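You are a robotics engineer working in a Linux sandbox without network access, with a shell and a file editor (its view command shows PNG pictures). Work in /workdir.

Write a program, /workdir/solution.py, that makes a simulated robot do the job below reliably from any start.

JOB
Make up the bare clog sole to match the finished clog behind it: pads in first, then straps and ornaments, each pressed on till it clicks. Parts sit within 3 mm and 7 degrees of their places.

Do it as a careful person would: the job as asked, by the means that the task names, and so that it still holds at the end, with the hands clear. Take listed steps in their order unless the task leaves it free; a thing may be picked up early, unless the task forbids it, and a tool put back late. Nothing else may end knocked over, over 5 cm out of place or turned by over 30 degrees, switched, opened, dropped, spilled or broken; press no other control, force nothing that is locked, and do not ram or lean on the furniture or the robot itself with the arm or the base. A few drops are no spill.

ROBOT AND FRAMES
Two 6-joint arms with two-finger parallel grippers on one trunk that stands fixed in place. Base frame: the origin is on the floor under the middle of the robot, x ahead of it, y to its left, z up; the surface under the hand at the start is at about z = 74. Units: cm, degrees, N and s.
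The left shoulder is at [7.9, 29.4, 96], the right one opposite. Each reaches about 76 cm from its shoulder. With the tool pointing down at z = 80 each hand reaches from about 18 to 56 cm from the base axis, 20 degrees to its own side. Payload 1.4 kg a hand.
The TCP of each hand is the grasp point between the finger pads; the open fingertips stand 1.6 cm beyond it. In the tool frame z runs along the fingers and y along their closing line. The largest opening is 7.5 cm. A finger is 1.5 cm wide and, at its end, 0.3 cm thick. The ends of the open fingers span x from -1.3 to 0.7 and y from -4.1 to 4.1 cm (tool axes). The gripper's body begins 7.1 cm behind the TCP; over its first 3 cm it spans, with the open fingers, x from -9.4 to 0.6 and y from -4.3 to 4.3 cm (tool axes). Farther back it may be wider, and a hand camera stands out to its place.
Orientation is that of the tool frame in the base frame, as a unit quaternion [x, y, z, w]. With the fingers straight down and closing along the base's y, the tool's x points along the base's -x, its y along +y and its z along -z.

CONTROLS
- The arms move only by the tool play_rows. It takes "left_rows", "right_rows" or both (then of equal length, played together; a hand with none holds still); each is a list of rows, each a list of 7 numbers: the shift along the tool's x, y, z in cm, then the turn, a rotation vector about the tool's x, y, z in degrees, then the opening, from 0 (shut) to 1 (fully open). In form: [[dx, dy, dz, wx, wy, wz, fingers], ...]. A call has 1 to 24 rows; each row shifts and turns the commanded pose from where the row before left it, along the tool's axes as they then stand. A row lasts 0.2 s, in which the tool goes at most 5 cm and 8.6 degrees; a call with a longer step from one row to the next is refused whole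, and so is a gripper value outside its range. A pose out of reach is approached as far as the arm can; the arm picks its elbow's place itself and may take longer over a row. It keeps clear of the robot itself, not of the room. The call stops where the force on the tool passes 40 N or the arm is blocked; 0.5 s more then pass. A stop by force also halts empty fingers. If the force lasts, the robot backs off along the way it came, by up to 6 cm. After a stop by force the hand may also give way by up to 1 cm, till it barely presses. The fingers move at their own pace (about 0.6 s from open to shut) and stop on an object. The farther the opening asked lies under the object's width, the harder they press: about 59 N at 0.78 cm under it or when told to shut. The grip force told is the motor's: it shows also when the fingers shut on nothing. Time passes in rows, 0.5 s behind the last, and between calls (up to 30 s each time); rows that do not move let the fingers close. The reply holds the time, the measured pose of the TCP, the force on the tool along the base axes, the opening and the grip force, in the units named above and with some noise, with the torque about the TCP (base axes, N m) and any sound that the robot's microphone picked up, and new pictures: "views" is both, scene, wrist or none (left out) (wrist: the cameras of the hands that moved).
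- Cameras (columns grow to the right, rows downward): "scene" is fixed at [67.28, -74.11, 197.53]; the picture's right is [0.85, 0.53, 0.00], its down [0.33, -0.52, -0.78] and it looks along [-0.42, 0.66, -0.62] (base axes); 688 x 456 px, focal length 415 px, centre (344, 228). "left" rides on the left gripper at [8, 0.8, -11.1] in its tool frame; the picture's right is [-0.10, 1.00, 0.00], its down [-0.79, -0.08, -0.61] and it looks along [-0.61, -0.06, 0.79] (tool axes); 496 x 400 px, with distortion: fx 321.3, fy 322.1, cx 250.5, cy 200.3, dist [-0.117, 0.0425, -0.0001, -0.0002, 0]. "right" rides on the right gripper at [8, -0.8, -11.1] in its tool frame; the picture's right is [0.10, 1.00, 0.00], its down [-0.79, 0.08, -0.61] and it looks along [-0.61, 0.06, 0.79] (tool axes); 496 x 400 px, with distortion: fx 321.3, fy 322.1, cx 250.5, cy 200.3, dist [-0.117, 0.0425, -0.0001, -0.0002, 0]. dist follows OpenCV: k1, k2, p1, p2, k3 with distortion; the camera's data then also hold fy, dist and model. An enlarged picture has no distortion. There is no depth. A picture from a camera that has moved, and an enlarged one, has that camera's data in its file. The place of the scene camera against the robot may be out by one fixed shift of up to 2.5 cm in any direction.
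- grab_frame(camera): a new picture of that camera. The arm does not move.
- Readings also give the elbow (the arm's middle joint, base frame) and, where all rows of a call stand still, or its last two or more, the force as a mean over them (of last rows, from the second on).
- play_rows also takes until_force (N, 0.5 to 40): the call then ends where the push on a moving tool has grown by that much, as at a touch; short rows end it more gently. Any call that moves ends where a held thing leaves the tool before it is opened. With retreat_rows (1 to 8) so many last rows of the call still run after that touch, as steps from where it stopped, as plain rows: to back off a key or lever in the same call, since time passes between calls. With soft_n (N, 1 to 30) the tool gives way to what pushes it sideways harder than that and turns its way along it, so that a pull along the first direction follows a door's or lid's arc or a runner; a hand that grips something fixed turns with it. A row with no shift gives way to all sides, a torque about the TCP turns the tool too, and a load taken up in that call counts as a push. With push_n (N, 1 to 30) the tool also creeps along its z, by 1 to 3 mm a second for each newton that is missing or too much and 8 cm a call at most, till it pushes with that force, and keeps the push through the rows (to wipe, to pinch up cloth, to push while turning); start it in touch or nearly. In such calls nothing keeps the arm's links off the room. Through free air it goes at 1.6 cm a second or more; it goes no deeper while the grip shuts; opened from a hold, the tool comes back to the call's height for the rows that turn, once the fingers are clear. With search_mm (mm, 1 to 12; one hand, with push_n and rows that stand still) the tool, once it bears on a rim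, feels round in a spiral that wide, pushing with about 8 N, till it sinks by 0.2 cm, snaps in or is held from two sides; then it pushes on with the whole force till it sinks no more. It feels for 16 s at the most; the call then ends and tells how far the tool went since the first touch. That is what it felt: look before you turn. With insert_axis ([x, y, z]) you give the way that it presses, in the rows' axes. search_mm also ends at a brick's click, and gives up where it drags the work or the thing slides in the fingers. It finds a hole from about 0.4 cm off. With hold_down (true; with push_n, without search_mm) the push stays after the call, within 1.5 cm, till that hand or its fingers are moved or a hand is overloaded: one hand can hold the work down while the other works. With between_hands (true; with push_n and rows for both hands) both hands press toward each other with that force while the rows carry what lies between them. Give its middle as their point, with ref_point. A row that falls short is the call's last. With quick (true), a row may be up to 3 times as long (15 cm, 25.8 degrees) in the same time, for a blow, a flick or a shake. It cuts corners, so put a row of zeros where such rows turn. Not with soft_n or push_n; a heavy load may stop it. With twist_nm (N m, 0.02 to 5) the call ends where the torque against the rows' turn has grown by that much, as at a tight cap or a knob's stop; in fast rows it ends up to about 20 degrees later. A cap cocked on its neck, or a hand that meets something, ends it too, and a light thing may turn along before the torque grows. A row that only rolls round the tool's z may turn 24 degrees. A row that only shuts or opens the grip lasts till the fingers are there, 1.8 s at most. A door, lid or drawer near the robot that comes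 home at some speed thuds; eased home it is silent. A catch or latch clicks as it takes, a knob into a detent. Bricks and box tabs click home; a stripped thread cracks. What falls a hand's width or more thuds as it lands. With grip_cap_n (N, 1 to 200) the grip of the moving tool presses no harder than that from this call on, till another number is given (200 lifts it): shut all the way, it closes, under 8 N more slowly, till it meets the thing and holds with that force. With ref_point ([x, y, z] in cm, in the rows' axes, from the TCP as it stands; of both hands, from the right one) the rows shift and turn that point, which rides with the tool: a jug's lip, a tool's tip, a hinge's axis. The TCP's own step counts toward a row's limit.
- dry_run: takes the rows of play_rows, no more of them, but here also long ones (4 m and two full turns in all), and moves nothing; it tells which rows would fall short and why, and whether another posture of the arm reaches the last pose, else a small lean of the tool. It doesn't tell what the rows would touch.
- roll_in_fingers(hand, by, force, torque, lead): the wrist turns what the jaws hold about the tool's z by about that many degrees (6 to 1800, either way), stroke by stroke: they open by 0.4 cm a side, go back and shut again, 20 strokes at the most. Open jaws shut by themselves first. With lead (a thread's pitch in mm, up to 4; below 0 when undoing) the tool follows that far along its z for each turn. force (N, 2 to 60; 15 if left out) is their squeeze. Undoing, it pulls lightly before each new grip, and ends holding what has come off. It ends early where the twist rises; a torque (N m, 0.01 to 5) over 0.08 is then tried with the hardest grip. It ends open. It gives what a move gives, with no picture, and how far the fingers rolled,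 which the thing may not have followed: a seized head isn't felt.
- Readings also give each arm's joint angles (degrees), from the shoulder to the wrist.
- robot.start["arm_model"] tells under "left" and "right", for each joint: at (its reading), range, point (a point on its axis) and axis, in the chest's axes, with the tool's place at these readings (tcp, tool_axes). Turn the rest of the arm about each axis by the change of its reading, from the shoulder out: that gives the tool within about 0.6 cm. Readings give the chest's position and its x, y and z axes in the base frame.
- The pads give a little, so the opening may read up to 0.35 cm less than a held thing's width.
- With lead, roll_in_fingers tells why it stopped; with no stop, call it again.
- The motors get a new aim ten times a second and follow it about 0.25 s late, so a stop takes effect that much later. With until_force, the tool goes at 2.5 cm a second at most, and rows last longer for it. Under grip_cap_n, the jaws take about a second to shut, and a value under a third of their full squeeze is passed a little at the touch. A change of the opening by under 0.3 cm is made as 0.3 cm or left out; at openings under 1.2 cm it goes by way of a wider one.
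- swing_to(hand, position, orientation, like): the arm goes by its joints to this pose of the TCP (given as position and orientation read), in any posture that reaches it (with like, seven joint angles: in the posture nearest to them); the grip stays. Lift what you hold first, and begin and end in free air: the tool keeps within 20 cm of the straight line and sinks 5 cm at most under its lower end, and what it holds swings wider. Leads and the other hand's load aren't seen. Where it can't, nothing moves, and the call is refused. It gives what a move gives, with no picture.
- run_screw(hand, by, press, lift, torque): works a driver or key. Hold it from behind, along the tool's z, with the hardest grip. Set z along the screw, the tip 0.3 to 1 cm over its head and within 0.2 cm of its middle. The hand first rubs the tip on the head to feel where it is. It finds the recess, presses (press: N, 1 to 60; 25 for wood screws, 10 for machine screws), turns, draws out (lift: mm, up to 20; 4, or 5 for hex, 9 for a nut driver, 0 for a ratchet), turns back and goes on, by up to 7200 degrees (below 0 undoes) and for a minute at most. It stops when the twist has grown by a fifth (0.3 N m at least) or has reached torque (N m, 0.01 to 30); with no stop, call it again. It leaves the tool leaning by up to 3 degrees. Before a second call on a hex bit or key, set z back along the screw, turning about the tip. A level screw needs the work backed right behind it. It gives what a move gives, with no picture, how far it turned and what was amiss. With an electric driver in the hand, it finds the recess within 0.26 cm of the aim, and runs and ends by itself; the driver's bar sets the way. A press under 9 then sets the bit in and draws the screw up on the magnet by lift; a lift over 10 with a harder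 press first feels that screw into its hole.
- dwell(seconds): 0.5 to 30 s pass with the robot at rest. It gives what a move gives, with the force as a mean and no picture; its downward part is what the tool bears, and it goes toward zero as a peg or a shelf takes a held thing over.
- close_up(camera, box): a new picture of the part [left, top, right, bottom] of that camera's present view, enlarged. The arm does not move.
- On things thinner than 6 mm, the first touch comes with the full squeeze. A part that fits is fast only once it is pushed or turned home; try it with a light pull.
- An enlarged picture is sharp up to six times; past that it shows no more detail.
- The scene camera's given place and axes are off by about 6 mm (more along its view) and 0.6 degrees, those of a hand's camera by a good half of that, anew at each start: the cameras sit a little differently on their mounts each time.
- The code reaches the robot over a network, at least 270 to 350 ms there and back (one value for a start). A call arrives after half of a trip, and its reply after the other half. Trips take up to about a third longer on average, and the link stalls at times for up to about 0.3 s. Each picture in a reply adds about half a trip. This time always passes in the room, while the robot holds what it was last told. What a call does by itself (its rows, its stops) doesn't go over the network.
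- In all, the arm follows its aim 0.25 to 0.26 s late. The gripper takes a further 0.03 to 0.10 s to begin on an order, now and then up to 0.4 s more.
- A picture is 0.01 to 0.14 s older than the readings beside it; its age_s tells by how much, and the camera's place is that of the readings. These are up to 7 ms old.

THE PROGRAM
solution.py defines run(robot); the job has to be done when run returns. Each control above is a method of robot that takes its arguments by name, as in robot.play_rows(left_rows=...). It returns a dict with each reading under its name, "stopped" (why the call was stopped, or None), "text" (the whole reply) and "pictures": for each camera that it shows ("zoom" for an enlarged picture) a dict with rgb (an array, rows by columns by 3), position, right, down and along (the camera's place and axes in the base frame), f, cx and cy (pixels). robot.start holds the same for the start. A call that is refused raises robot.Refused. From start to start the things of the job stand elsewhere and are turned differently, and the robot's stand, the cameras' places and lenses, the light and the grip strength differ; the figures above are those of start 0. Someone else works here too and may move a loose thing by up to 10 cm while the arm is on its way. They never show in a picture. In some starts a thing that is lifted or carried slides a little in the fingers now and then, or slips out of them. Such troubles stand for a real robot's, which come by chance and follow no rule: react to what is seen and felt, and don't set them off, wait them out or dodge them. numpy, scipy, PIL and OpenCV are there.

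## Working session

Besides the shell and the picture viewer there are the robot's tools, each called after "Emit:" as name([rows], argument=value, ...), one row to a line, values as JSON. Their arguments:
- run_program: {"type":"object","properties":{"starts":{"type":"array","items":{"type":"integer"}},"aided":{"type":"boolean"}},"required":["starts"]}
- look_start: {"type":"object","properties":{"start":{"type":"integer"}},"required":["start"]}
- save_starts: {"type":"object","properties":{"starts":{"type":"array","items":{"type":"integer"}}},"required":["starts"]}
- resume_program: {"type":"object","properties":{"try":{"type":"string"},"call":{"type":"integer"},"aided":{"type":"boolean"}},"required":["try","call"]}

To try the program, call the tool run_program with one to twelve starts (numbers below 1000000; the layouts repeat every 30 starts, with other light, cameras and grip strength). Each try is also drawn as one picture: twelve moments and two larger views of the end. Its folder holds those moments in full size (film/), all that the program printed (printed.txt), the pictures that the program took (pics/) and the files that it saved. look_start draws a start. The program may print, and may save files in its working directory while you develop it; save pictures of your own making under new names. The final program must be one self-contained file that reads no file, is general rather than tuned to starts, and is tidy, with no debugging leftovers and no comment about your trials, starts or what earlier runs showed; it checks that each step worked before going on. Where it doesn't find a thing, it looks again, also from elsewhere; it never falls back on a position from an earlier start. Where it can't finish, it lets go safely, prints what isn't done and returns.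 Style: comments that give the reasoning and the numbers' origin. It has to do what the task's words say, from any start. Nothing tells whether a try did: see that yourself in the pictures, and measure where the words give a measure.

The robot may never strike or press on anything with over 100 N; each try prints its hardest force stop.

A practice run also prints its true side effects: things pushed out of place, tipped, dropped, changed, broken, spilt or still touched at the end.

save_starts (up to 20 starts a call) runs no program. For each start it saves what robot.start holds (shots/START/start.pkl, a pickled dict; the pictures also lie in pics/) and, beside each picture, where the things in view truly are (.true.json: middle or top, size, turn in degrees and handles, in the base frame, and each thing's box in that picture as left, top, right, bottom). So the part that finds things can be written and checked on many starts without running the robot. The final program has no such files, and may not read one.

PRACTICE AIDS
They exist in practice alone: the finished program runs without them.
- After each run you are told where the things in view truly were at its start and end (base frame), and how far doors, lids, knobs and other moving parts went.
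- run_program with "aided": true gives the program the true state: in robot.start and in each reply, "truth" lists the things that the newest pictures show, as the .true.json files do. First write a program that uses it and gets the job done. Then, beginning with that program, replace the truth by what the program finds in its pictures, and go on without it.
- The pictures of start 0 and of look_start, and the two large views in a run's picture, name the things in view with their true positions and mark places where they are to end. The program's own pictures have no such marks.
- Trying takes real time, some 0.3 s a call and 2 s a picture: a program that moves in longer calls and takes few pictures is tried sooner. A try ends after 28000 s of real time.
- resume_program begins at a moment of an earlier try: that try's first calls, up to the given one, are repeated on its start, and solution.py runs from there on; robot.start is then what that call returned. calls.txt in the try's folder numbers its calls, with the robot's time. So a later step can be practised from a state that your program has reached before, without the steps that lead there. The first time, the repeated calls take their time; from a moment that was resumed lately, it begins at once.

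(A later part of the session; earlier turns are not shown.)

```bash
cd /workdir && cat src/d_arm.py
```

```text
# ----------------------------------------------------------------------------- the arms

FULL_OPENING = 7.5
TIP = 1.6                          # the fingertips stand this far beyond the TCP
JOINTS = [0, 1, 3, 4, 5, 6]        # the third of the seven listed joints never moves
# Measured by pressing on the bench and by slow sweeps to and fro: a joint's stiffness (N m per
# degree), its backlash behind the reading, and how far its command must lead before it moves.
STIFFNESS = np.radians([80, 80, 80, 10, 10, 10])
BACKLASH = np.array([0.14, 0.03, 0.01, 0.04, 0.09, 0.06])
DEAD_BAND = np.array([0.27, 0.68, 0.42, 0.38, 0.5, 0.4]) + BACKLASH
NIMBLE = np.array([0.3, 0.3, 0.35, 1, 1, 1])      # how freely each joint is used for small steps
CAMERA_AT = (8.7, 0, -12)          # the middle of the camera's case, in the tool's frame
TOUCH = 3.0                        # in free air, friction alone reads as up to 2 N of downward force
UP = np.array([0, 0, 1.0])
DOWN = turn(y=180)                 # the tool pointing down, its camera towards the robot


class Block:
    """A box that is only ever in the way."""

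    def __init__(self, place, low, high):
        self.pose, self.boxes = place, [(np.array(low), np.array(high))]
        corners = np.array([(high[0], high[1]), (low[0], high[1]), (low[0], low[1]), (high[0], low[1])])
        self.paint = Solid.prism(corners, [(low[2], 1), (high[2], 1)]).paint


def moved_balls(place, balls):
    return np.c_[apply(place, balls[:, :3]), balls[:, 3]]


def gap_between(thing, balls):
    """The least gap between a thing's boxes and balls (x, y, z, radius in the base frame)."""
    points, gap = apply(inv(thing.pose), balls[:, :3]), np.inf
    for low, high in thing.boxes:
        out = np.maximum(low - points, points - high)
        gap = min(gap, (np.linalg.norm(np.maximum(out, 0), axis=1) + np.minimum(out.max(1), 0) - balls[:, 3]).min())
    return gap


class Fingers:
    """The two fingers, in the tool's frame."""

    # Height, front, back and thickness of a finger's sections, from its outline in the hand camera.
    SECTIONS = ((TIP, 0.6, -0.8, 0.24), (-1.23, 0.62, -2.66, 0.74), (-6.0, 0.63, -5.77, 2.7))

    def __init__(self, gap):
        inner = gap / 2 + 0.025
        self.solids = [Solid([[(front, side * inner, z), (front, side * (inner + thick), z),
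                               (back, side * (inner + min(thick, 0.3)), z), (back, side * inner, z)]
                              for z, front, back, thick in self.SECTIONS]) for side in (-1, 1)]
        box = np.array([(1, 1), (-1, 1), (-1, -1), (1, -1)]) * (5.2, max(inner + 3.3, 4.8)) + (-4.3, 0)
        self.body = Solid.prism(box, [(-9, 1), (-5.5, 1)])
        # Balls (x, y, z, radius) that cover the fingers, the gripper's body and the camera on its stalk.
        balls = []
        for z in (1.3, 0.6, -0.3, -1.3, -2.8, -4.4, -6.0):
            back, thick = np.interp(-z, [-TIP, 1.23, 6], [-0.8, -3.0, -8.0]), np.interp(-z, [-TIP, 1.23, 6], [.5, .8, 2.7])
            balls += [(x, side * (inner + thick / 2), z, thick / 2)
                      for side in (-1, 1) for x in np.linspace(back + thick / 2, 0.6 - thick / 2, 3)]
        balls += [(x, y, -8.6, 1.6) for x in (-7.8, -4.4, -1) for y in (-2.9, 0, 2.9)]
        balls += [(-4.4, 0, z, 4.0) for z in (-12, -16, -20)]
        self.balls = np.array(balls + [(*CAMERA_AT, 1.7), (5.5, 0, -13.5, 1.5), (2, 0, -14, 1.5)])

    @classmethod
    def lowest(cls, tool):
        """Where the shut fingers' ends touch a level surface: at their middle, or at a corner if the tool leans."""
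        corners = apply(tool, [(x, 0, TIP) for x in cls.SECTIONS[0][1:3]])
        share = np.clip(0.5 + (corners[1, 2] - corners[0, 2]) / 0.2, 0, 1)
        return share * corners[0] + (1 - share) * corners[1]

    def look_for(self, cues, seen_at):
        others = cues.hidden
        cues.hidden = cv2.dilate(self.body.paint(cues.view, seen_at, cues.view.blank()), np.ones((41, 41)))
        for solid in self.solids:
            cues.outline(solid, seen_at, "finger")
        cues.hidden = others

    def paint(self, view, seen_at, mask):
        for solid in self.solids + [self.body]:
            solid.paint(view, seen_at, mask)
        return mask


def told_camera(picture):
    return pose(nearest_rotation(np.transpose([picture[axis] for axis in ("right", "down", "along")])), picture["position"])


class Shot:
    """A hand camera's picture together with the state of the arm that took it."""

    def __init__(self, arm, picture):
        self.arm, self.view = arm, View(picture)
        self.joints, self.fingers = arm.q, Fingers(max(arm.gap, 0.0))
        self.part, self.held = arm.part, arm.held

    @property
    def camera(self):
        return self.arm.tool(self.joints) @ self.arm.mount

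    def hidden(self, others=(), margin=3):
        """Mask of what the hand covers, and of what other things (thing, pose in the base frame) cover."""
        mask, to_camera = self.fingers.paint(self.view, inv(self.arm.mount), self.view.blank()), inv(self.camera)
        if self.part:
            self.part.paint(self.view, inv(self.arm.mount) @ self.held, mask)
        for thing, place in others:
            if apply(to_camera, place[:3, 3])[2] > 6:
                thing.paint(self.view, to_camera @ place, mask)
        return cv2.dilate(mask, np.ones((2 * margin + 1,) * 2))

    def sight(self, frame=np.eye(4), others=()):
        return self.view, self.hidden(others), frame


class Arm:
    """One arm. It is steered by its joint angles, since its errors (offsets, friction, give) lie there.

    `q` are the angles as read and `aim` as commanded. Poses are true ones: they include the offsets
    of the joints and of the arm's foot, and the camera's mount, that calibration finds.
    """

    # The robot keeps its hands 2.2 cm from the plate that the arms stand on, whatever their opening.
    # Both shapes are fitted to where dry_run says that rows would fall short.
    PLATE, HAND = Block(np.eye(4), (-20, -42, 80.4), (14.4, 42, 85.4)), Fingers(3.0).balls

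    def __init__(self, robot, side):
        self.robot, self.side = robot, side
        start = robot.start
        model = start["arm_model"][side]
        chest = pose(np.transpose(start["chest axes"]), start["chest position"])
        self.zero, self.range = np.array(model["at"])[JOINTS], np.array(model["range"])[JOINTS]
        self.points = apply(chest, np.array(model["point"])[JOINTS])
        self.axes = unit(np.array(model["axis"])[JOINTS] @ chest[:3, :3].T)
        self.flange = chest @ pose(nearest_rotation(np.transpose(model["tool_axes"])), model["tcp"])
        self.offsets, self.foot, self.bias = np.zeros(6), np.zeros(3), np.zeros(6)
        self.q = self.aim = self.zero
        self.opening = FULL_OPENING
        self.part, self.held = None, None       # what it holds, and that part's pose in the tool's frame
        self.grip_gap = 0.0                     # the fingers' gap when they had shut on it
        self.clicked = self.stopped = self.adrift = False
        self.read(start)
        self.aim = self.first = self.q
        self.given_mount = self.mount = inv(self.chain(self.q)[0]) @ told_camera(start["pictures"][side])

    def chain(self, angles):
        """The tool's pose, its shift and turn (base axes) for a degree of each joint, and a point on each axis."""
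        matrix, place, points, axes = np.eye(3), np.zeros(3), [], []
        for point, axis, angle in zip(self.points, self.axes, angles - self.zero):
            points.append(matrix @ point + place)
            axes.append(matrix @ axis)
            matrix = matrix @ rot(axis * angle)
            place = points[-1] - matrix @ point
        tool = pose(matrix, place) @ self.flange
        return tool, np.c_[np.radians(np.cross(axes, tool[:3, 3] - points)), axes].T, points

    def shortfall(self, q, points):
        """How much less far the wrist truly is from the shoulder than the angles say, as a vector.

        The foot's offset is made up at the elbow, which works the less the straighter that is. The
        factor is fitted to sightings of the sole with the elbow between 20 and 130 degrees.
        """
        outward = unit(points[3] - points[1])
        return 216 * (self.foot @ outward / max(q[2], 15)) ** 2 * outward

    def bend(self, q):
        """The elbow's angle, less what the shortfall takes from its hold on the reach. At 0 the arm is stretched."""
        return q[2] - 510 * np.linalg.norm(self.shortfall(q, self.chain(q)[2])) / max(q[2], 15)

    def true_chain(self, q):
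        tool, rates, points = self.chain(q + self.offsets)
        short = self.shortfall(q, points)
        tool[:3, 3] += self.foot - short
        rates[:3, 2] += 2 * short / max(q[2], 15)
        return tool, rates

    def correct(self, values):
        """Take on six joint offsets, a step of the camera's mount, and how far off the TCP was read at the start."""
        self.offsets, self.mount = values[:6], self.given_mount @ step(values[6:12])
        self.foot = values[12:] + (self.chain(self.first)[0] - self.chain(self.first + self.offsets)[0])[:3, 3]

    def allows(self, q, margin):
        """Whether the arm can take these angles with `margin` degrees to spare."""
        tool, _, points = self.chain(q)
        upper, camera = unit(points[2] - points[1]), apply(tool, CAMERA_AT) - points[1]
        # Near its full stretch the elbow can't steer the tool any more. Folded up, it brings the
        # camera to the upper arm, and the robot halts when their middles are 5 cm apart.
        return ((q > self.range[:, 0] + margin).all() and (q < self.range[:, 1] - margin).all()
                and self.bend(q) > 16 + 2.5 * margin and q[2] < 166 - margin
                and np.linalg.norm(camera - upper * np.clip(camera @ upper, -6, 26)) > 6.3 + margin / 3
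                and gap_between(self.PLATE, moved_balls(tool, self.HAND)) > 2.4 + margin / 4)

    def tool(self, q=None):
        return self.true_chain(self.q if q is None else q)[0]

    def bearing(self, point):
        return np.degrees(np.arctan2(point[1] - self.points[0, 1], point[0] - self.points[0, 0]))

    def solve(self, goal, near=None, margin=4.0):
        """Readings at which the tool has this pose; None if that is within `margin` degrees of a joint's end."""
        if near is None:
            bearing = self.bearing(goal[:3, 3])
            near = (bearing * self.axes[0, 2], 35, 80, 55, 90, wrap(heading(goal, 1) - 90 - bearing))
        q, weights = np.array(near), np.array([1, 1, 1, 0.3, 0.3, 0.3])
        for _ in range(14):
            tool, rates = self.true_chain(q)
            miss, rates = difference(goal, tool) * weights, rates * weights[:, None]
            if np.linalg.norm(miss) < 0.002:
                return q if self.allows(q, margin) else None
            change = np.linalg.solve(rates.T @ rates + 1e-5 * np.eye(6), rates.T @ miss)
            q = q + change * min(1, 25 / np.abs(change).max())
        return None

    def read(self, reply):
        """Take in a reply. Joint angles and the tool's pose are both rounded, so they are merged."""
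        side = self.side
        q = np.array(reply[side + "_joint angles"])[JOINTS]
        told = pose(Rotation.from_quat(reply[side + "_orientation"]).as_matrix(), reply[side + "_position"])
        tool, rates, _ = self.chain(q)
        weights = 0.05 / np.array([0.012, 0.012, 0.012, 0.06, 0.06, 0.06])
        rates, miss = rates * weights[:, None], difference(told, tool) * weights
        q = q + np.linalg.solve(rates.T @ rates + np.eye(6), rates.T @ miss)
        self.q = np.clip(self.q, q - BACKLASH, q + BACKLASH)
        self.gap = reply[side + "_grip_width"]
        self.load = reply[side + "_wrist_force"][2]        # how hard the tool bears down
        self.listen(reply)

    def listen(self, reply):
        self.clicked |= any(sound in str(reply.get("heard")) for sound in ("snap", "click"))
        return reply

    def play(self, aims, opening=None, **options):
        """Command these joint angles, a row each; gives the last reply."""
        self.opening = self.opening if opening is None else float(np.clip(opening, 0, FULL_OPENING))
        aims = list(aims)
        while aims:
            rows, last = [], self.aim
            while aims and len(rows) < 24:
                share = 1.0
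                while True:      # a row may go 5 cm and 8.6 degrees
                    aim = last + share * (aims[0] - last)
                    row = unstep(inv(self.chain(last)[0]) @ self.chain(aim)[0])
                    if np.linalg.norm(row[:3]) < 4.8 and np.linalg.norm(row[3:]) < 8.4:
                        break
                    share *= 0.7
                if share == 1.0:
                    aims.pop(0)
                rows.append([*map(float, row), self.opening / FULL_OPENING])
                last = aim
            reply = self.robot.play_rows(**{self.side + "_rows": rows}, **options)
            self.aim = last
            self.read(reply)
            self.stopped = reply["stopped"] or "out of reach" in reply["text"]
            # After a stop the robot puts its command where the tool is. At its limits it may also shift
            # the command without a word; then the lead that is reckoned here is more than the load explains.
            self.adrift = np.abs(self.aim - self.q - self.bias).max() > 4 + 0.8 * abs(self.load)
            if self.stopped or self.adrift:
                self.aim, self.bias = self.q, np.zeros(6)
            if self.stopped:
                aims = []
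            if self.part and self.gap < 0.5 * self.grip_gap:
                self.part.lose(self.tool()[:3, 3])
                self.part = None
                raise Setback("it slipped out of the fingers")
        return reply

    def lead(self):
        """Where each command lies in its joint's dead band, from -1 to 1."""
        return np.clip((self.aim - self.q - self.bias) / DEAD_BAND, -1, 1)

    def follow(self, path, opening=None, fine=False):
        """Go through these angles, each command leading by the joint's dead band.

        Left at the edge of their bands, shoulder and elbow may break loose later and sink a stretched
        arm by 2 cm. So their commands end inside, unless it is a `fine` move and more is to come.
        """
        start, lead, aims = self.q, self.lead(), []
        for before, q in zip([start] + path, path):
            lead = np.clip(lead + (q - before) / 0.06, -1, 1)
            aims.append(q + self.bias + lead * DEAD_BAND)
        self.play(aims if fine else aims + [aims[-1], aims[-1] - lead * DEAD_BAND * (0, 0.8, 0.8, 0, 0, 0)], opening)
        if fine and not self.stopped:
            # A joint that has moved shows where the middle of its dead band lies in this posture.
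            moved = (np.abs(self.q - start) > 0.2) & (np.abs(lead) == 1)
            self.bias = self.bias + 0.3 * moved * np.clip(path[-1] - self.q, -1.5, 1.5)

    def line(self, goal, pace):
        """Readings along the straight way to a pose, `pace` cm apart; None if a part of it is out of reach."""
        here, q, path = self.tool(), self.q, []
        way = unstep(inv(here) @ goal)
        count = int(np.ceil(max(np.linalg.norm(way[:3]) / pace, np.linalg.norm(way[3:]) / (3 * pace), 1)))
        for i in range(count):
            q = self.solve(here @ step(way * (i + 1) / count), q, margin=1.0)
            if q is None:
                return None
            path.append(q)
        return path

    def glide(self, goal, pace=1.0, fine=True):
        path = self.line(goal, pace)
        if path is None:
            raise Setback("a straight move is out of reach")
        self.follow(path, fine=fine)

    def nudge(self, goal, force=0.0):
        """A small step of the command towards a pose, and so much more force downwards.

        While it moves, the arm wavers by about a millimetre, which a stretched elbow turns into several.
        So the steps are short, and the nimble wrist does more of them than the sticky shoulder, at the
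        price of a degree or so of lean. A joint that has to move also takes up a third of its dead band.
        """
        tool, rates = self.true_chain(self.q)
        miss, weights = difference(goal, tool), 1 / np.array([0.03, 0.03, 0.03, 0.3, 0.3, 0.15])
        for part, most in ((miss[:2], 0.15), (miss[2:3], 0.15), (miss[3:], 1.0)):
            part *= min(0.7, most / (np.linalg.norm(part) + 1e-9))
        weighted = rates * weights[:, None]
        change = np.linalg.solve(weighted.T @ weighted + np.diag(1 / NIMBLE ** 2), weighted.T @ (weights * miss))
        needed = np.abs(change) * np.linalg.norm(rates[:3], axis=0) > 0.03
        change += needed * (np.sign(change) - self.lead()) * DEAD_BAND / 3
        self.play([self.aim + change + self.push_lead(tool[:3, 3], force * -UP)])

    def relax(self):
        """Bring the commands well inside the dead bands, so that nothing jumps when the fingers shut or open."""
        self.play([self.q + self.bias + 0.6 * self.lead() * DEAD_BAND] * 2)

    def settle_at(self, goal):
        """Come to rest within 2 mm of a pose and 1 mm of its height (1.7 mm if it is hard); tells whether it did."""
        relaxed = False
        for tolerance in np.linspace(0.08, 0.17, 50):
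            miss = difference(goal, self.tool())
            there = abs(miss[2]) < tolerance and np.linalg.norm(miss[:2]) < 0.2
            if there and relaxed or self.load > 3 * TOUCH:
                return there
            relaxed = there
            self.relax() if there else self.nudge(goal)
        return False

    def touch_down(self, farthest):
        """Go straight down till the tool bears on something; tells whether it did within so many cm."""
        start, fell = self.tool(), np.inf
        for _ in range(40):
            sunk = start[2, 3] - self.tool()[2, 3]
            if self.load > TOUCH and fell < 0.07 or self.clicked or sunk > farthest:
                break
            self.nudge(shift(z=-sunk - 0.3) @ start)
            fell = start[2, 3] - self.tool()[2, 3] - sunk
        return self.load > TOUCH

    def press(self, point, hardest):
        """Bear down on a point, 3 N harder at a time, till it clicks; then ease off.

        The robot gives up once its command leads by 15 cm or 20 degrees, which a leaning tool at full
        stretch reaches at 20 N. So the last of the force is given a little along the fingers, which
        loads the wrist less; at a quarter of the downward force it doesn't slide the sole.
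        """
        base, along = self.aim, self.tool()[:3, 2] * (1, 1, 0)
        leads = [self.push_lead(point, 0.7 * max(force - 10, 0) * along - force * UP) for force in range(3, hardest + 1, 3)]
        eased = base - leads[0] * 0.7
        for lead in leads:
            ahead = difference(self.tool(base + lead), self.tool())
            if self.clicked or np.linalg.norm(ahead[:3]) > 14.5 or np.linalg.norm(ahead[3:]) > 19.5:
                break
            self.play([base + lead] * 2)
            if self.stopped or self.adrift:
                return
        self.play([self.aim + (eased - self.aim) * share for share in (0.4, 0.7, 1, 1)])

    def push_lead(self, point, force):
        """How far the commands must lead for the tool to bear on a point with just this force."""
        tool, rates = self.true_chain(self.q)
        moment = np.cross(point - tool[:3, 3], force) / 100
        return (np.degrees(rates[:3]).T @ force / 100 + rates[3:].T @ moment) / STIFFNESS

    def set_fingers(self, opening):
        self.play([self.aim] * 5, opening)      # they take 0.6 s, and may start 0.4 s late

    def shoot(self):
        """A picture at rest. Without the two still rows it may show the end of the move before."""
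        return Shot(self, self.play([self.aim] * 2, views="wrist")["pictures"][self.side])

    def zoom(self, shot, point, width):
        """An enlarged picture, `width` cm across, around a point that `shot` shows."""
        seen = apply(inv(shot.camera), point)
        size = shot.view.size * np.clip(width * shot.view.focal[0] / seen[2] / shot.view.size[0], 0.2, 1)
        corner = np.clip(shot.view.project(seen) - size / 2, 0, shot.view.size - size)
        box = [int(k) for k in (*corner, *(corner + size))]
        return Shot(self, self.listen(self.robot.close_up(camera=self.side, box=box))["pictures"]["zoom"])


def calibrate(arms, sightings, finger_fits):
    """Fit each arm's offsets and its camera's mount; returns the sole's pose and the worst miss.

    Every sighting (shot, fit) shows the same level sole of known height. The spreads are those of the
    robot's description: a wrist some degrees off, a camera some millimetres and half a degree, and
    the fingertips some millimetres.
    """
    spread = np.repeat([0.8, 2.5, 0.35, 0.4, 0.45], 3)
    noise = np.array([0.05, 0.05, 0.05, 0.17, 0.17, 0.12])
    first = sightings[-1][0].camera @ sightings[-1][1].pose

    def misses(x):
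        for arm, values in zip(arms, x[3:].reshape(len(arms), -1) * spread):
            arm.correct(values)
        sole = shift(x[0], x[1], BENCH_Z + SOLE_HEIGHT) @ turn(z=x[2])
        out = [unstep(inv(sole) @ shot.camera @ fit.pose) / noise for shot, fit in sightings]
        # The fingers' outline ties the camera to the fingertips much better than it tells a turn.
        out += [unstep(shift(z=-TIP) @ arm.mount @ fit.pose @ shift(z=TIP)) / (0.015, 0.015, 0.015, 0.5, 0.5, 0.3)
                for arm, fit in finger_fits]
        return np.concatenate(out + [x[3:]])

    result = least_squares(misses, np.r_[first[:2, 3], heading(first), np.zeros(len(spread) * len(arms))],
                           loss="soft_l1", f_scale=2.0, max_nfev=25)
    left = misses(result.x)[:6 * len(sightings)].reshape(-1, 6) * noise
    x, y, yaw = result.x[:3]
    return shift(x, y, BENCH_Z + SOLE_HEIGHT) @ turn(z=yaw), np.linalg.norm(left[:, :3], axis=1).max()
```

```bash
cd /workdir && ls runs | tr '\n' ' ' | cut -c1-3000; echo; grep -l -i "slipped" runs/*/printed.txt | head -20; cat sm.sh; cat dev.py | head -80; cat hooks.py
```

```text
002_start1 004_start5 005_start5 006_start5 007_start2 007_start4 008_start11 008_start12 008_start17 009_start16 010_start4 011_start11 011_start4 012_start2 012_start5 013_start2 013_start5 014_start3 015_start3 016_start3 017_start16 017_start9 018_start1 019_start1 020_start0 020_start2 020_start3 021_start19 021_start21 021_start24 021_start25 022_start1 022_start3 023_start1 023_start3 024_start13 024_start19 024_start21 024_start25 025_start19 026_start13 026_start19 026_start21 026_start25 027_start13 028_start13 028_start19 028_start25 029_start36 029_start37 029_start38 029_start40 029_start44 029_start45 030_start35 030_start39 030_start46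 030_start48 030_start50 030_start51 030_start52 030_start53 030_start56 030_start57 030_start58 030_start59 031_start16 032_start16 033_start30 033_start31 033_start32 033_start33 033_start34 033_start35 033_start41 033_start42 033_start46 033_start47 033_start51 033_start52 034_start103 034_start111 034_start43 034_start49 034_start51 034_start55 034_start67 034_start73 034_start81 034_start97 

runs/020_start2/printed.txt
runs/026_start21/printed.txt
runs/033_start46/printed.txt
runs/034_start49/printed.txt
#!/bin/sh
# short summary of runs
for r in "$@"; do echo "== $r"; grep -E "calib|PATTERN|MOVE|PRINT|IN |PRESS|TOUCH|LIFT|MEASURE|GONE|EXC|missing|TEXT" runs/$r/log.txt | grep -v "heard: snap" | sed -E 's/ [0-9]+s\]/]/; s/scores.*vs/vs/; s/ornament//; s/ +/ /g' | cut -c1-150; done


# ============================== dev harness (not part of the final program)
import pickle, time, traceback, os, sys
np.set_printoptions(suppress=True, linewidth=200, precision=2)
class DEV:
    replies = []; fits = []; n = 0; truth = {}; job = None; t = 0; replay = False
class Rec:
    def __init__(s, robot):
        s.robot = robot; s.start = robot.start; s.Refused = getattr(robot, 'Refused', Exception); s.keep('start', {}, robot.start)
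    def keep(s, name, kw, r):
        d = dict(r); DEV.t = r.get('time_s', DEV.t)
        if r.get('truth'):
            for nm in {t['name'] for t in r['truth']}: DEV.truth[nm] = [t for t in r['truth'] if t['name'] == nm]
            DEV.fresh = {t['name'] for t in r['truth']}
        DEV.n = len(DEV.replies)
        if not DEV.replay:
            d['pictures'] = {k: {**p, 'rgb': cv2.imencode('.png', p['rgb'], [16, 1])[1]} for k, p in (r.get('pictures') or {}).items()}
        DEV.replies.append((name, kw, d))
        if name != 'start':
            for l in r.get('text', '').split('\n'):
                if l and not l.startswith(('left_', 'right_', 'time', 'chest', 'left joints', 'right joints', 'stops so far')) and name == 'play_rows': say('   TEXT', l[:200])
    def __getattr__(s, name):
        def call(**kw):
            r = getattr(s.robot, name)(**kw); s.keep(name, kw, r); return r
        return call
LOG = []
def say(*a):
    LOG.append('[%d %.0fs] ' % (DEV.n, DEV.t) + ' '.join(str(x) for x in a))
    if DEV.replay: print(LOG[-1])
TN = {'long pad': 'long clog pad', 'round pad': 'round clog pad', 'yellow strap': 'yellow clog strap', 'red strap': 'red clog strap', 'blue strap': 'blue clog strap'}
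def centre(thing, place):
    if isinstance(thing, Sole): return apply(place, (0, 0, -1.7))
    return apply(place, (0, 0, (thing.height + .55) / 2 if isinstance(thing, Strap) else .45 if isinstance(thing, Ornament) else .4))
def vs_truth(thing, place):
    nm = 'bare clog sole' if isinstance(thing, Sole) else TN.get(thing.name, thing.name); c = centre(thing, place)
    if nm not in DEV.truth: return ''
    t = min(DEV.truth[nm], key=lambda t: np.linalg.norm(c - t['centre']))
    return 'vs truth%s %s yaw %.1f/%s tilt %s' % ('' if nm in DEV.fresh else '(old)', c - t['centre'], heading(place), t['yaw'], t['tilt'])
_fit_near = fit_near
def fit_near(thing, shot, place, spread, reaches, others=()):
    f = _fit_near(thing, shot, place, spread, reaches, others); DEV.fits.append((DEV.n, thing, shot, f, shot.hidden(others) if DEV.replay else None)) if DEV.replay else None
    return f
def hook(cls, name, after=None, before=None):
    old = getattr(cls, name) if not isinstance(cls, dict) else cls[name]
    def new(*a, **k):
        if before: before(*a, **k)
        r = old(*a, **k)
        if after: after(r, *a, **k)
        return r
    if isinstance(cls, dict): cls[name] = new
    else: setattr(cls, name, new)
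_run = run
def run(robot):
    t0 = time.process_time()
    try: _run(Rec(robot))
    except Exception: say('EXC', traceback.format_exc()[-1500:]); print('EXC', traceback.format_exc()[-600:])
    if not DEV.replay:
        pickle.dump(DEV.replies, open('replies.pkl', 'wb')); open('log.txt', 'w').write('\n'.join(LOG))
    print('cpu %.0f' % (time.process_time() - t0))
def dbg(thing, shot, fit):
    if DEV.replay: DEV.fits.append((DEV.n, thing, shot, fit, shot.hidden()))
class Hybrid:
    """recorded replies up to call n, then the live robot"""
    def __init__(s, robot, run, n):
        s.R = pickle.load(open('/workdir/runs/%s/replies.pkl' % run, 'rb'))[:n + 1]; s.i = 0; s.robot = robot; s.start = s.dec(s.R[0][2]); s.Refused = robot.Refused
    def dec(s, r): return {**r, 'pictures': {k: {**p, 'rgb': cv2.imdecode(p['rgb'], 1)} for k, p in r['pictures'].items()}}
    def __getattr__(s, name):
        def call(**kw):
            s.i += 1
            if s.i < len(s.R):
                assert s.R[s.i][0] == name, ('DIVERGED', s.i, name)
                if s.i == len(s.R) - 1 and getattr(DEV, 'cut', None): DEV.cut_now = True
                return s.dec(s.R[s.i][2])
            return getattr(s.robot, name)(**kw)
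        return call
def resume(run_, n):
    global run
    inner = run
    def run(robot): inner(Hybrid(robot, run_, n))
def _cal(r, arms, sightings, ff):
    say('calib miss %.2f' % r[1], 'n', len(sightings), 'scores', [round(f.score, 2) for _, f in sightings], 'fing', [round(f.score, 2) for _, f in ff], vs_truth(DEV.job.bench.sole, r[0]))
    for a in arms: say('   ', a.side, a.offsets, a.foot, unstep(inv(a.given_mount) @ a.mount))
hook(globals(), 'calibrate', _cal)
hook(Survey, '__init__', lambda r, s, robot: setattr(DEV, 'job', s))
hook(Survey, 'read_pattern', lambda r, s: say('PATTERN', s.bench.pattern[0].pose[:3, 3], '%.1f' % heading(s.bench.pattern[0].pose), [(o.name[:3], o.strap.name[:3], round(float(heading(o.seat)), 1)) for o in s.bench.ornaments]))
hook(Survey, 'confirm', lambda r, s, part, shot, place: say('  confirm', part.name, place[:3, 3], 'REJECTED' if r is None else 'lean %.0f ' % lean(r) + vs_truth(part, r)))
hook(Survey, 'find_parts', lambda r, s, wanted: s.missing() and say('find_parts missing', [p.name for p in s.missing()]))
hook(Survey, 'find_sole', lambda r, s: say('find_sole', s.bench.sole.pose[:3, 3], '%.1f' % heading(s.bench.sole.pose)))
hook(Survey, 'has_gone', lambda r, s, thing, colour, shot: r and say('GONE', getattr(thing, 'name', 'sole')))
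hook(Planner, 'next_move', lambda m, s, part: say('MOVE', part.name, part.pose[:2, 3], 'lean %.0f' % lean(part.pose), m.arm.side, 'tilt %.0f' % (180 - lean(part.pose @ m.grasp.tool)), 'width', m.grasp.width, 'home' if m.kind == 'seat' else m.kind + ' to %s lean %.0f' % (m.to[:2, 3], lean(m.to))))
hook(Job, 'see_held', lambda r, s, arm, *a: say('  held gap %.2f' % arm.gap, unstep(arm.held @ DEV.grasp.tool), 'score %.2f' % r.score, vs_truth(arm.part, arm.tool() @ arm.held)))
hook(Job, 'feel_height', lambda r, s, arm, part, *a: say('  felt z %.2f seen %.2f' % (part.pose[2, 3], DEV.z0)), lambda s, arm, part, *a: setattr(DEV, 'z0', part.pose[2, 3]))
hook(Job, 'come_over', before=lambda s, part, move, *a: setattr(DEV, 'grasp', move.grasp))
hook(Job, 'see_sole', lambda r, s, *a: say('  sole', s.bench.sole.pose[:3, 3], '%.1f score %.2f' % (heading(s.bench.sole.pose), DEV.lastfit.score), vs_truth(s.bench.sole, s.bench.sole.pose)))
hook(Job, 'offset', lambda r, s, arm, seat: say('    off', r, 'load %.1f' % arm.load))
hook(Job, 'feel_in', lambda r, s, arm, seat: say('IN', arm.part.name, r, 'steps', DEV.n - DEV.n0), lambda s, arm, seat: setattr(DEV, 'n0', DEV.n))
hook(Job, "gauge", lambda r, s, pad: say('MEASURE', pad.name, None if r is None else unstep(r), 'score %.2f' % DEV.lastfit.score, vs_truth(pad, pad.pose)))
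hook(Job, 'let_go', before=lambda s, arm, opening: say('  let go, load %.1f gap %.2f' % (arm.load, arm.gap)))
hook(Fit, '__init__', lambda r, s, *a, **k: setattr(DEV, 'lastfit', s))
hook(Arm, 'touch_down', lambda r, arm, far: say('  touch_down', r, 'load %.1f' % arm.load, 'clicked' if arm.clicked else ''))
hook(Arm, "settle_at", lambda r, arm, goal: say("  settle", r, "steps", DEV.n - DEV.n2, difference(arm.tool(), goal)), lambda *a: setattr(DEV, "n2", DEV.n))
def _press(r, arm, point, hardest):
    say('PRESS', [round(d[arm.side + '_wrist_force'][2]) for nm, _, d in DEV.replies[DEV.n1 + 1:]], 'CLICK' if arm.clicked else 'no click', 'STOPPED' if arm.stopped else '')
hook(Arm, 'press', _press, lambda *a: setattr(DEV, 'n1', DEV.n))
_print = print
def print(*a):
    if not DEV.replay: _print('[%d]' % DEV.n, *a)
    LOG.append('[%d %.0fs] PRINT ' % (DEV.n, DEV.t) + ' '.join(str(x) for x in a))
    if DEV.replay: _print(LOG[-1])
def say(*a):
    LOG.append('[%d %.0fs] ' % (DEV.n, DEV.t) + ' '.join(str(x) for x in a))
    if DEV.replay: _print(LOG[-1])
hook(Arm, 'set_fingers', lambda r, arm, o: o == 0 and say('  gripped gap %.2f of %.2f' % (arm.gap, DEV.grasp.width)))
hook(Job, 'touch', before=lambda s, arm, part, grasp: say('TOUCH', arm.side, 'tilt %.0f' % (180 - lean(part.pose @ grasp.tool)), 'q', arm.q))
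hook(Job, 'lift_off', lambda r, s, arm, g: say('LIFT off ok'))
```

```bash
cd /workdir && cat src/f_plan.py src/e_find.py
```

```text
# ----------------------------------------------------------------------------- planning

HOVER = 2.5          # the last look before a grip or a fit is from this far above it
BACK_OUT = 3.0       # having let go, the fingers first draw back this far along their length


class Bench:
    """What is known to lie where."""

    def __init__(self):
        self.pads, self.straps, self.ornaments = make_parts()
        self.parts = self.pads + self.straps + self.ornaments
        self.sole = Sole(self.parts)
        self.pattern = []         # the riser and the finished clog on it
        self.mat = np.zeros((WORK_AREA[1] - WORK_AREA[0]).astype(int), np.uint8)      # 1 cm cells seen to be mat
        self.mat_outline = None
        # The plate that the arms stand on and the mast, as the scene camera shows them.
        self.robot = [Block(np.eye(4), (-20, -48, 80), (11, 48, 92)), Block(np.eye(4), (-20, -4, 80), (3, 4, 200))]
        # Things may be moved unseen, so hands travel above them all: at first above the finished clog.
        self.ceiling = BENCH_Z + RISER[2] + CLOG_HEIGHT

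    def things(self, *without):
        return [t for t in [self.sole] + self.parts + self.pattern if t.pose is not None and t not in without]

    def known(self, *without):
        return [(thing, thing.pose) for thing in self.things(*without)]

    def in_recess(self, part):
        """Whether it is a pad that lies near enough to its seat to have sunk in, at least on one side."""
        return isinstance(part, Pad) and np.linalg.norm((self.sole.pose @ part.seat - part.pose)[:2, 3]) < 1.5

    def loose(self):
        return [part for part in self.parts if not part.seated]

    def clearance(self, balls, *without):
        return min(gap_between(thing, balls) for thing in self.things(*without) + self.robot)

    def in_front(self, thing, place, shot):
        """The known things that may hide some of a thing at this place from the camera."""
        ends, eye = apply(place, thing.solid.points[::5]), shot.camera[:3, 3]
        ends = ends[ends[:, 2] > ends[:, 2].mean()]
        points = np.vstack([eye + share * (ends - eye) for share in np.linspace(0.3, 0.97, 16)])
        return [(other, other.pose) for other in self.things(thing)
                if gap_between(other, np.c_[points, np.zeros(len(points))]) < 0]

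    def note_mat(self, shot):
        cells = np.moveaxis(np.indices(self.mat.shape), 0, -1) + WORK_AREA[0] + 0.5
        points = apply(inv(shot.camera), np.dstack([cells, np.full(self.mat.shape, BENCH_Z)]))
        pixels = shot.view.project(points)
        seen = shot.view.holds(pixels) & (np.linalg.norm(points[..., :2], axis=-1) < points[..., 2])
        self.mat |= seen & (sample(colour_mask(shot, "mat") & (1 - shot.hidden()), pixels) > 0)
        cells = np.argwhere(cv2.erode(self.mat, np.ones((3, 3))))
        if len(cells):
            self.mat_outline = cv2.convexHull((cells + WORK_AREA[0] + 0.5).astype(np.float32))

    def beyond_mat(self, points):
        """How far the farthest of these points lies outside the mat. There stand other people's things."""
        return max((-cv2.pointPolygonTest(self.mat_outline, tuple(map(float, p[:2])), True) for p in points), default=0)


def part_balls(part):
    return np.c_[part.solid.points[::5], np.zeros(len(part.solid.points[::5]))]


def grip_from_above(tilt, lowest, band):
    """Tool pose whose fingers close along y, reach down to `lowest`, and bear on a band of heights around x = 0."""
    tool = turn(y=-tilt) @ DOWN
    (z0, front, back0, _), (z1, _, back1, _) = Fingers.SECTIONS[:2]
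    along, across = (k.ravel() for k in np.mgrid[0:1:30j, 0:1:15j])
    width = front - back0 - (back1 - back0) * along
    face = apply(tool, np.c_[front - across * width, 0 * along, z0 + (z1 - z0) * along])
    rise = lowest - face[:, 2].min()
    bearing = (face[:, 2] + rise > band[0]) & (face[:, 2] + rise < band[1])
    return shift(-np.average(face[bearing, 0], weights=width[bearing]), 0, rise) @ tool


class Grasp:
    """A way to hold a part: the tool's pose in the part's frame, the width held and the opening before."""

    def __init__(self, tool, width):
        self.tool, self.width, self.opening = tool, width, width and min(width + 1.6, FULL_OPENING)

    def spun(self, angle):
        return Grasp(turn(z=angle) @ self.tool, self.width)

    def centred(self, held):
        """Where a part that stood at `held` in the tool's frame is once the fingers have shut on it."""
        x, _, z, _, pitch, _ = unstep(held @ self.tool)
        return step((x, 0, z, 0, pitch, 0)) @ inv(self.tool)


def top_grasps(part, tilt):
    """The grips for seating a part. They leave free as much of a pad or ornament as has to go in first."""
    if isinstance(part, Strap):      # across the crown, so that both feet are pushed alike
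        return [Grasp(turn(z=90) @ grip_from_above(tilt, part.height - 1.3, (part.height - 0.4, part.height)), part.width)]
    if isinstance(part, Pad):
        tool = grip_from_above(tilt, 0.42, (0, part.height))
        return [Grasp(tool, part.width), Grasp(turn(z=90) @ tool, part.length)]
    return [Grasp(turn(z=spin) @ grip_from_above(tilt, 0.22, (0, part.height)), part.width)
            for spin in range(0, part.symmetry, 30)]


def short_grasps(strap, tilt):
    """Grips across a strap short of its crown, which reach that much farther. They won't do for pressing it home."""
    return [Grasp(shift(0, -short, -0.1 * short ** 2) @ grasp.tool, grasp.width)
            for grasp in top_grasps(strap, tilt) for short in (0.8, 1.6)]


def leg_grasp(strap, side, facing, tilt):
    """The grip on the straight part of one leg of a lying strap."""
    tool = shift(1.2, side * strap.half_span) @ turn(z=facing) @ grip_from_above(tilt, 1.0, (0, 2))
    return Grasp(inv(LYING) @ tool, 0.4)


class Move:
    """One arm takes a part and brings it to `to`: a pose in the sole's frame, or else one on the mat."""

    def __init__(self, kind, arm, grasp, to):
        self.kind, self.arm, self.grasp, self.to = kind, arm, grasp, to      # the kind is seat, carry or drag


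def best_first(ways):
    return sorted((way for way in ways if way[0] < np.inf), key=lambda way: way[0])


class Planner:
    """Chooses the arm and the grip. The tool can only lean about its closing line, which keeps the
    fingers flat on the part; leaning forwards adds up to 17 cm of reach, leaning back 7 cm near the robot."""

    # At the ends of this range the gripper's body or the camera is 2 cm above the mat. A strap is held higher up.
    TILTS = (-37, -30, -23, -16, -8, 0, 8, 16, 23, 30, 35, 39, 43, 47)
    STRAP_TILTS = TILTS + (52, 57)
    # A lying strap is taken with the tool leaning 46 degrees over its crown, and turned up till it is
    # 6 degrees short of upright: that leaves the camera, then the gripper, 2 cm above the mat. It
    # drops the rest by itself, as the highest strap does from anywhere within 15 degrees.
    RIGHTING_TILT = 46
    NEARLY_UP = shift(x=1) @ turn(y=6) @ shift(x=-1)
    AWKWARD = 12.0            # the cost of a grip with the arm all but stretched
    EXTRA_MOVE = 4.0          # the cost of putting a part down and taking it up again

    def __init__(self, arms, bench):
        self.arms, self.bench = arms, bench
        self.failed = []      # (arm, pose) where moves with the present part went wrong; the next had better differ

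    def cost(self, arm, part, place, grasp, slack=False):
        """How awkward it is to hold the part there, coming from above and backing out; infinite if impossible.

        A plan keeps margins in hand; with `slack`, as it is carried out, they may be used up.
        """
        tool, margin, least_gap = place @ grasp.tool, *((1.0, -0.3) if slack else (4.0, 0.15))
        q, backed = arm.solve(tool, None, margin), tool @ shift(z=-BACK_OUT)
        around = [] if q is None else [arm.solve(at, q, margin) for at in (shift(z=HOVER) @ tool, backed)]
        if q is None or any(angles is None for angles in around):
            return np.inf
        elbow = min(map(arm.bend, around + [q]))      # a stretched arm is clumsy
        # A part on the mat may be seen a few millimetres too high or low, but the hand goes by the part.
        under = [self.bench.sole, getattr(part, "strap", None)] if place[2, 3] > BENCH_Z + 2 else []
        raised = shift(z=0 if under else BENCH_Z - apply(place, part.solid.points)[:, 2].min())
        balls = np.vstack([moved_balls(raised @ at, Fingers(grasp.opening).balls) for at in (tool, backed)])
        gap = min(self.bench.clearance(balls, part, *under), (balls[:, 2] - BENCH_Z - balls[:, 3])[balls[:, 3] > 1].min() - 1)
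        if gap < least_gap:
            return np.inf
        outside = self.bench.beyond_mat(balls[(balls[:, 3] > 1.4) & (balls[:, 2] - balls[:, 3] < BENCH_Z + 7)])
        view = np.linspace(apply(shift(z=HOVER) @ tool, CAMERA_AT), apply(tool, (0, 0, TIP - 0.5)), 12)[1:-1]
        hidden = self.bench.clearance(np.c_[view, np.full(len(view), 0.3)], part, *under) < 0
        failures = sum(np.exp(-np.sum((difference(tool, at) / 15) ** 2)) for other, at in self.failed if other is arm)
        return ((max(55 - elbow, 0) / 12) ** 2 + (q[5] / 90) ** 2 + ((q[4] - 90) / 35) ** 2 + (180 - lean(tool)) / 20
                + 2 * max(1 - gap, 0) + max(outside - 2, 0) + 6 * hidden + 3 * failures)

    def cheapest(self, arm, part, place, grasp):
        """The cost and turn of the best of the part's like-looking headings."""
        return min((self.cost(arm, part, place @ turn(z=spin), grasp), spin) for spin in range(0, 360, part.symmetry))

    def ways_to_hold(self, part, place, tilts, grasps=top_grasps):
        """(cost, arm, grasp) for an upright part, the cheapest first. An oval held by its ends is apt to spin out."""
        return best_first((cost + grasp.width - part.width, arm, grasp.spun(spin)) for arm in self.arms for tilt in tilts
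                          for grasp in grasps(part, tilt) for cost, spin in [self.cheapest(arm, part, place, grasp)])

    def ways_to_take_lying(self, strap, place, facings, tilts):
        grasps = [leg_grasp(strap, side, facing, tilt) for side in (-1, 1) for facing in facings for tilt in tilts]
        return best_first((self.cost(arm, strap, place, grasp), arm, grasp) for arm in self.arms for grasp in grasps)

    def ways_to_touch(self, part, point, tilts):
        """Ways to set the shut fingertips on a point of a part. With the camera turned aside they reach farthest."""
        ways = []
        for arm in self.arms:
            for tilt, yaw in ((a, b) for a in tilts for b in (0, -45, 45, -90, 90)):
                tool = turn(z=arm.bearing(point)) @ turn(y=-tilt) @ turn(z=yaw) @ DOWN
                grasp = Grasp(inv(part.pose) @ shift(*(point - Fingers.lowest(tool))) @ tool, 0)
                ways.append((self.cost(arm, part, part.pose, grasp), arm, grasp))
        return best_first(ways)

    def for_pressing(self, ways):
        """A leaning tool sees the seat badly and can't press hard, so here its lean counts for more."""
        return best_first((cost + ((180 - lean(grasp.tool)) / 19) ** 3, arm, grasp) for cost, arm, grasp in ways)

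    def ways_to_seat(self, part):
        return self.for_pressing(self.ways_to_hold(part, self.bench.sole.pose @ part.seat, self.TILTS))

    def straight_home(self, part, place, seatings):
        """The cost and the best single move from there to the part's seat."""
        best = (np.inf, None)
        for cost, arm, grasp in seatings:
            if cost < best[0]:
                more, spin = self.cheapest(arm, part, place, grasp)
                if cost + more < best[0]:
                    best = (cost + more, Move("seat", arm, grasp.spun(spin), part.seat @ turn(z=-spin)))
        return best

    def to_the_mat(self, part, start, ways, rest, onward):
        """The cost and the best move to a free spot of the mat, `onward` being the cost of going on from there."""
        sole, best, usable = self.bench.sole, (np.inf, None), 0
        spots = [start] + [np.array((x, y)) for x in range(24, 60, 4) for y in range(-24, 44, 4)]

        def detour(spot):       # both arms work best 35 cm from their shoulders
            return (np.linalg.norm(spot - start) / 20 + np.linalg.norm(spot - sole.pose[:2, 3]) / 40
                    + sum(max(np.linalg.norm(spot - arm.points[0, :2]) - 42, 0) for arm in {way[1] for way in ways[:1]}) / 6)

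        for spot in sorted(spots, key=detour) if ways else []:
            if self.bench.clearance(np.array([(*spot, BENCH_Z + 1, 0)]), part) < 4:
                continue
            options = []
            for yaw in range(0, 360, 30):
                place = shift(*spot, BENCH_Z) @ turn(z=yaw) @ rest
                balls = moved_balls(place, part_balls(part))
                if self.bench.clearance(balls, part) > 2.5 and self.bench.beyond_mat(balls[::4]) < 0:
                    options += [(cost + self.cost(arm, part, place, grasp), Move("carry", arm, grasp, place))
                                for cost, arm, grasp in ways[:3]]
            options = [(cost + detour(spot) + onward(move.to), move)
                       for cost, move in sorted(options, key=lambda option: option[0])[:6] if cost < np.inf]
            best = min([best] + options, key=lambda option: option[0])
            usable += any(cost < np.inf for cost, _ in options)
            if usable == 8:
                break
        return best

    def way_to_drag(self, part):
        """A move that drags a flat part over the mat, under the fingertips, to where it is easier to take."""
        def trouble(place):
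            holds = self.ways_to_hold(part, place, self.TILTS[1::2])
            return (min([way[0] for way in holds] + [30])
                    + min(np.linalg.norm((place[:3, 3] - arm.points[0])[:2]) for arm in self.arms) / 2)

        best = (trouble(part.pose) - 1, None)
        near = (-max(part.width / 2 - 1.2, 0), 0, part.height)      # 1.2 inside its near edge, so that it trails
        ways = self.ways_to_touch(part, part.pose[:3, 3] + near, self.STRAP_TILTS)
        for direction in range(0, 360, 20):
            usable = ways[:8]
            for length in range(2, 13, 2):
                place = shift(*rot((0, 0, direction)) @ (length, 0, 0)) @ part.pose
                balls = moved_balls(place, part_balls(part))
                usable = [way for way in usable if self.cost(way[1], part, place, way[2]) < np.inf]
                if not usable or self.bench.clearance(balls, part) < 1 or self.bench.beyond_mat([place[:3, 3]]) > 3:
                    break
                if length % 4 == 0 or length == 2:
                    cost, arm, grasp = usable[0]
                    option = (trouble(place) + (cost - ways[0][0]) / 2 + length / 5, Move("drag", arm, grasp, place))
                    best = min(best, option, key=lambda option: option[0])
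        return best[1]

    def next_move(self, part):
        start, seatings = part.pose[:2, 3], self.ways_to_seat(part)
        if not seatings:
            raise Setback("no arm reaches its seat")

        def home_from(place):
            return self.straight_home(part, place, seatings[:4])[0]

        def ways_to_right(place):
            return self.ways_to_take_lying(part, place, [180], [self.RIGHTING_TILT])

        if lean(part.pose) < 45:
            cost, move = self.straight_home(part, part.pose, seatings)
            if cost > seatings[0][0] + self.EXTRA_MOVE + 2:      # it may be better to hand it on by way of the mat
                strap = isinstance(part, Strap)
                ways = self.ways_to_hold(part, part.pose, self.STRAP_TILTS if strap else self.TILTS)
                awkward = not ways or ways[0][0] > self.AWKWARD
                if awkward and strap:
                    ways = self.ways_to_hold(part, part.pose, self.STRAP_TILTS, short_grasps) or ways
                relay_cost, relay = self.to_the_mat(part, start, ways, np.eye(4), home_from)
                move = relay if relay_cost + self.EXTRA_MOVE / 2 < cost else move
                if awkward and not strap:
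                    move = self.way_to_drag(part) or move
        else:
            ways = ways_to_right(part.pose)
            _, move = self.to_the_mat(part, start, ways, self.NEARLY_UP,
                                      lambda place: min(home_from(place @ inv(self.NEARLY_UP)), 40))
            if not move or ways[0][0] > self.AWKWARD:      # little room or reach to right it: lay it down elsewhere first
                ways = self.ways_to_take_lying(part, part.pose, [0, 180], self.TILTS)
                move = self.to_the_mat(part, start, ways, LYING, lambda place: min(
                    [way[0] for way in ways_to_right(place)], default=np.inf))[1] or move
        if not move:
            raise Setback("no arm reaches it")
        return move

    def way_out(self, arm):
        """A move that puts down what the arm holds, standing or lying as it now hangs."""
        part, place = arm.part, arm.tool() @ arm.held
        ways = [(0, arm, Grasp(inv(arm.held), arm.gap))]
        for rest in sorted(part.rests + (self.NEARLY_UP,), key=lambda rest: abs(lean(rest) - lean(place))):
            _, move = self.to_the_mat(part, place[:2, 3], ways, rest, lambda place: 0)
            if move:
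                return move
        raise Setback("there is nowhere to put it down")
# ----------------------------------------------------------------------------- finding things

WORK_AREA = np.array([(12.0, -42.0), (88.0, 60.0)])      # what the two arms can reach of the bench


def fit_near(thing, shot, place, spread, reaches, others=()):
    """Refine a thing's pose from a guess in the base frame. The fit's `place` is the result there.

    The spread is given along the level, along the vertical, about the level and about the vertical.
    """
    to_camera, spread = inv(shot.camera), np.repeat(spread, (2, 1, 2, 1))
    fit = Fit(thing, [shot.sight(others=others)], to_camera @ place, to_camera, spread, reaches)
    fit.place = shot.camera @ fit.pose
    return fit


def search_sole(sole, shot):
    """Find the sole anywhere in a picture: match its shape from above, then fit the best matches."""
    cell, corner, half = 0.5, np.array([0.0, -45.0]), 30
    x, y = np.meshgrid(corner[0] + cell * np.arange(200), corner[1] + cell * np.arange(230))
    points = apply(inv(shot.camera), np.stack([x, y, np.full_like(x, BENCH_Z + SOLE_HEIGHT)], -1))
    pixels = shot.view.project(points)
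    seen = (shot.view.holds(pixels, 1) & (np.linalg.norm(points[..., :2], axis=-1) < 1.2 * points[..., 2])
            & (sample(shot.hidden(), pixels) == 0)).astype(np.float32)
    colours = sample(shot.view.rgb, pixels)
    wood, mat = likeness("wood", colours) * seen, likeness("mat", colours) * seen
    inner = np.zeros((2 * half + 1, 2 * half + 1), np.float32)
    cv2.fillPoly(inner, [np.round(SOLE_OUTLINE / cell + half).astype(np.int32)], 1)
    around = cv2.dilate(inner, cv2.getStructuringElement(cv2.MORPH_ELLIPSE, (9, 9))) - inner
    matches = []
    for yaw in range(0, 180, 6):
        spin = cv2.getRotationMatrix2D((half, half), -yaw, 1)
        inside, ring = (cv2.warpAffine(m, spin, m.shape) for m in (inner, around))
        for flip in (1, -1):     # wood inside and mat around count for it, their opposites against it
            match = (cv2.matchTemplate(2 * wood - seen, inside[::flip, ::flip].copy(), cv2.TM_CCORR)
                     + cv2.matchTemplate(mat - 1.5 * wood, ring[::flip, ::flip].copy(), cv2.TM_CCORR))
            _, value, _, spot = cv2.minMaxLoc(match)
            matches.append((value, yaw + 90 - 90 * flip, corner + cell * (np.array(spot) + half)))
    best, tried = None, []
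    for _, yaw, spot in sorted(matches, key=lambda m: -m[0]):
        if len(tried) < 5 and not any(abs(wrap(yaw - a)) < 15 and np.linalg.norm(spot - b) < 4 for a, b in tried):
            tried.append((yaw, spot))
            guess = shift(*spot, BENCH_Z + SOLE_HEIGHT) @ turn(z=yaw)
            fit = fit_near(sole, shot, guess, (3, 1.5, 3, 10), (12, 8, 6, 4, 3, 2))
            on_bench = fit.place[2, 3] < guess[2, 3] + 0.6 * RISER[2]      # and so not the finished clog
            if on_bench and fit.score > 0.75 and fit.count > (best.count if best else 80):
                best = fit
                if best.score > 0.9:
                    break
    return best


def colour_mask(shot, colour):
    """Where the picture has a colour, with stitches filled in and thin fringes taken away."""
    mask, block = (likeness(colour, shot.view.rgb) > 0.5).astype(np.uint8), np.ones((3, 3))
    return cv2.morphologyEx(cv2.morphologyEx(mask, cv2.MORPH_CLOSE, block), cv2.MORPH_OPEN, block)


def fit_part(part, shot, place, spread, reaches, others=()):
    """As fit_near. `merit` also asks that the colour fills the outline and ends there; `shown` is the share in sight."""
    fit = fit_near(part, shot, place, spread, reaches, others)
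    free = 1 - shot.hidden(others, 1)
    drawn = part.solid.paint(shot.view, fit.pose, shot.view.blank())
    border = int(0.4 * shot.view.focal[0] / max(fit.pose[2, 3], 5)) + 1
    coloured = colour_mask(shot, part.colour) & free & cv2.dilate(drawn, np.ones((2 * border + 1,) * 2))
    inside = shot.view.holds(shot.view.project(apply(fit.pose, part.solid.points)), 0).mean()
    fit.shown = inside * (drawn & free).sum() / max(drawn.sum(), 1)
    face = part.face.paint(shot.view, fit.pose, shot.view.blank()) & free
    fit.cover = (face & coloured).sum() / max((face | coloured & (1 - drawn)).sum(), 1)
    fit.merit = fit.score * fit.cover
    return fit


def match_patch(part, shot, patch, floor, others):
    """The best fit of a part resting at height `floor` to a patch of its colour, or None.

    Every rest and heading is drawn over the patch; the two that cover it best are refined.
    """
    view, camera = shot.view, shot.camera
    to_camera, free = inv(camera), 1 - shot.hidden(others, 1)

    def drawn(place):
        return part.solid.paint(view, to_camera @ place, view.blank()) & free

    def ground(mask, z):
        moments = cv2.moments(mask)
        ray = camera[:3, :3] @ view.rays(np.array([moments["m10"], moments["m01"]]) / max(moments["m00"], 1))
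        return camera[:3, 3] + ray * (z - camera[2, 3]) / min(ray[2], -0.05)

    guesses, area = [], np.count_nonzero(patch)
    for rest in part.rests:
        middle = apply(rest, part.solid.points.mean(0))
        spot = ground(patch, floor + middle[2])
        if not (WORK_AREA[0] < spot[:2]).all() or not (spot[:2] < WORK_AREA[1]).all():
            return None
        for yaw in range(0, part.symmetry if lean(rest) < 45 else 360, 15):
            place = shift(*spot) @ turn(z=yaw) @ shift(*-middle) @ rest
            mask = drawn(place)
            if not 0.15 < np.count_nonzero(mask) / area < 6:
                break
            place = shift(*(spot - ground(mask, spot[2]))) @ place
            mask = drawn(place)
            guesses.append((np.count_nonzero(mask & patch) / np.count_nonzero(mask | patch), place))
    fits = [fit_part(part, shot, place, (1, 0.15, 0.5, 15), (6, 4, 3, 2), others)
            for cover, place in sorted(guesses, key=lambda g: -g[0])[:2] if cover > 0.45]
    return max(fits, key=lambda fit: fit.merit, default=None)


def search_part(part, shot, floor, others=()):
    """Likely places of a part resting at height `floor`, best first. Known things (`others`) are left out."""
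    mask = colour_mask(shot, part.colour) & (1 - shot.hidden(others, 1))
    count, labels, stats, _ = cv2.connectedComponentsWithStats(mask)
    fits = [match_patch(part, shot, (labels == i).astype(np.uint8), floor, others)
            for i in range(1, count) if stats[i, 4] > 40]
    return sorted((fit for fit in fits if fit and fit.merit > 0.35 and fit.shown > 0.6), key=lambda fit: -fit.merit)
```

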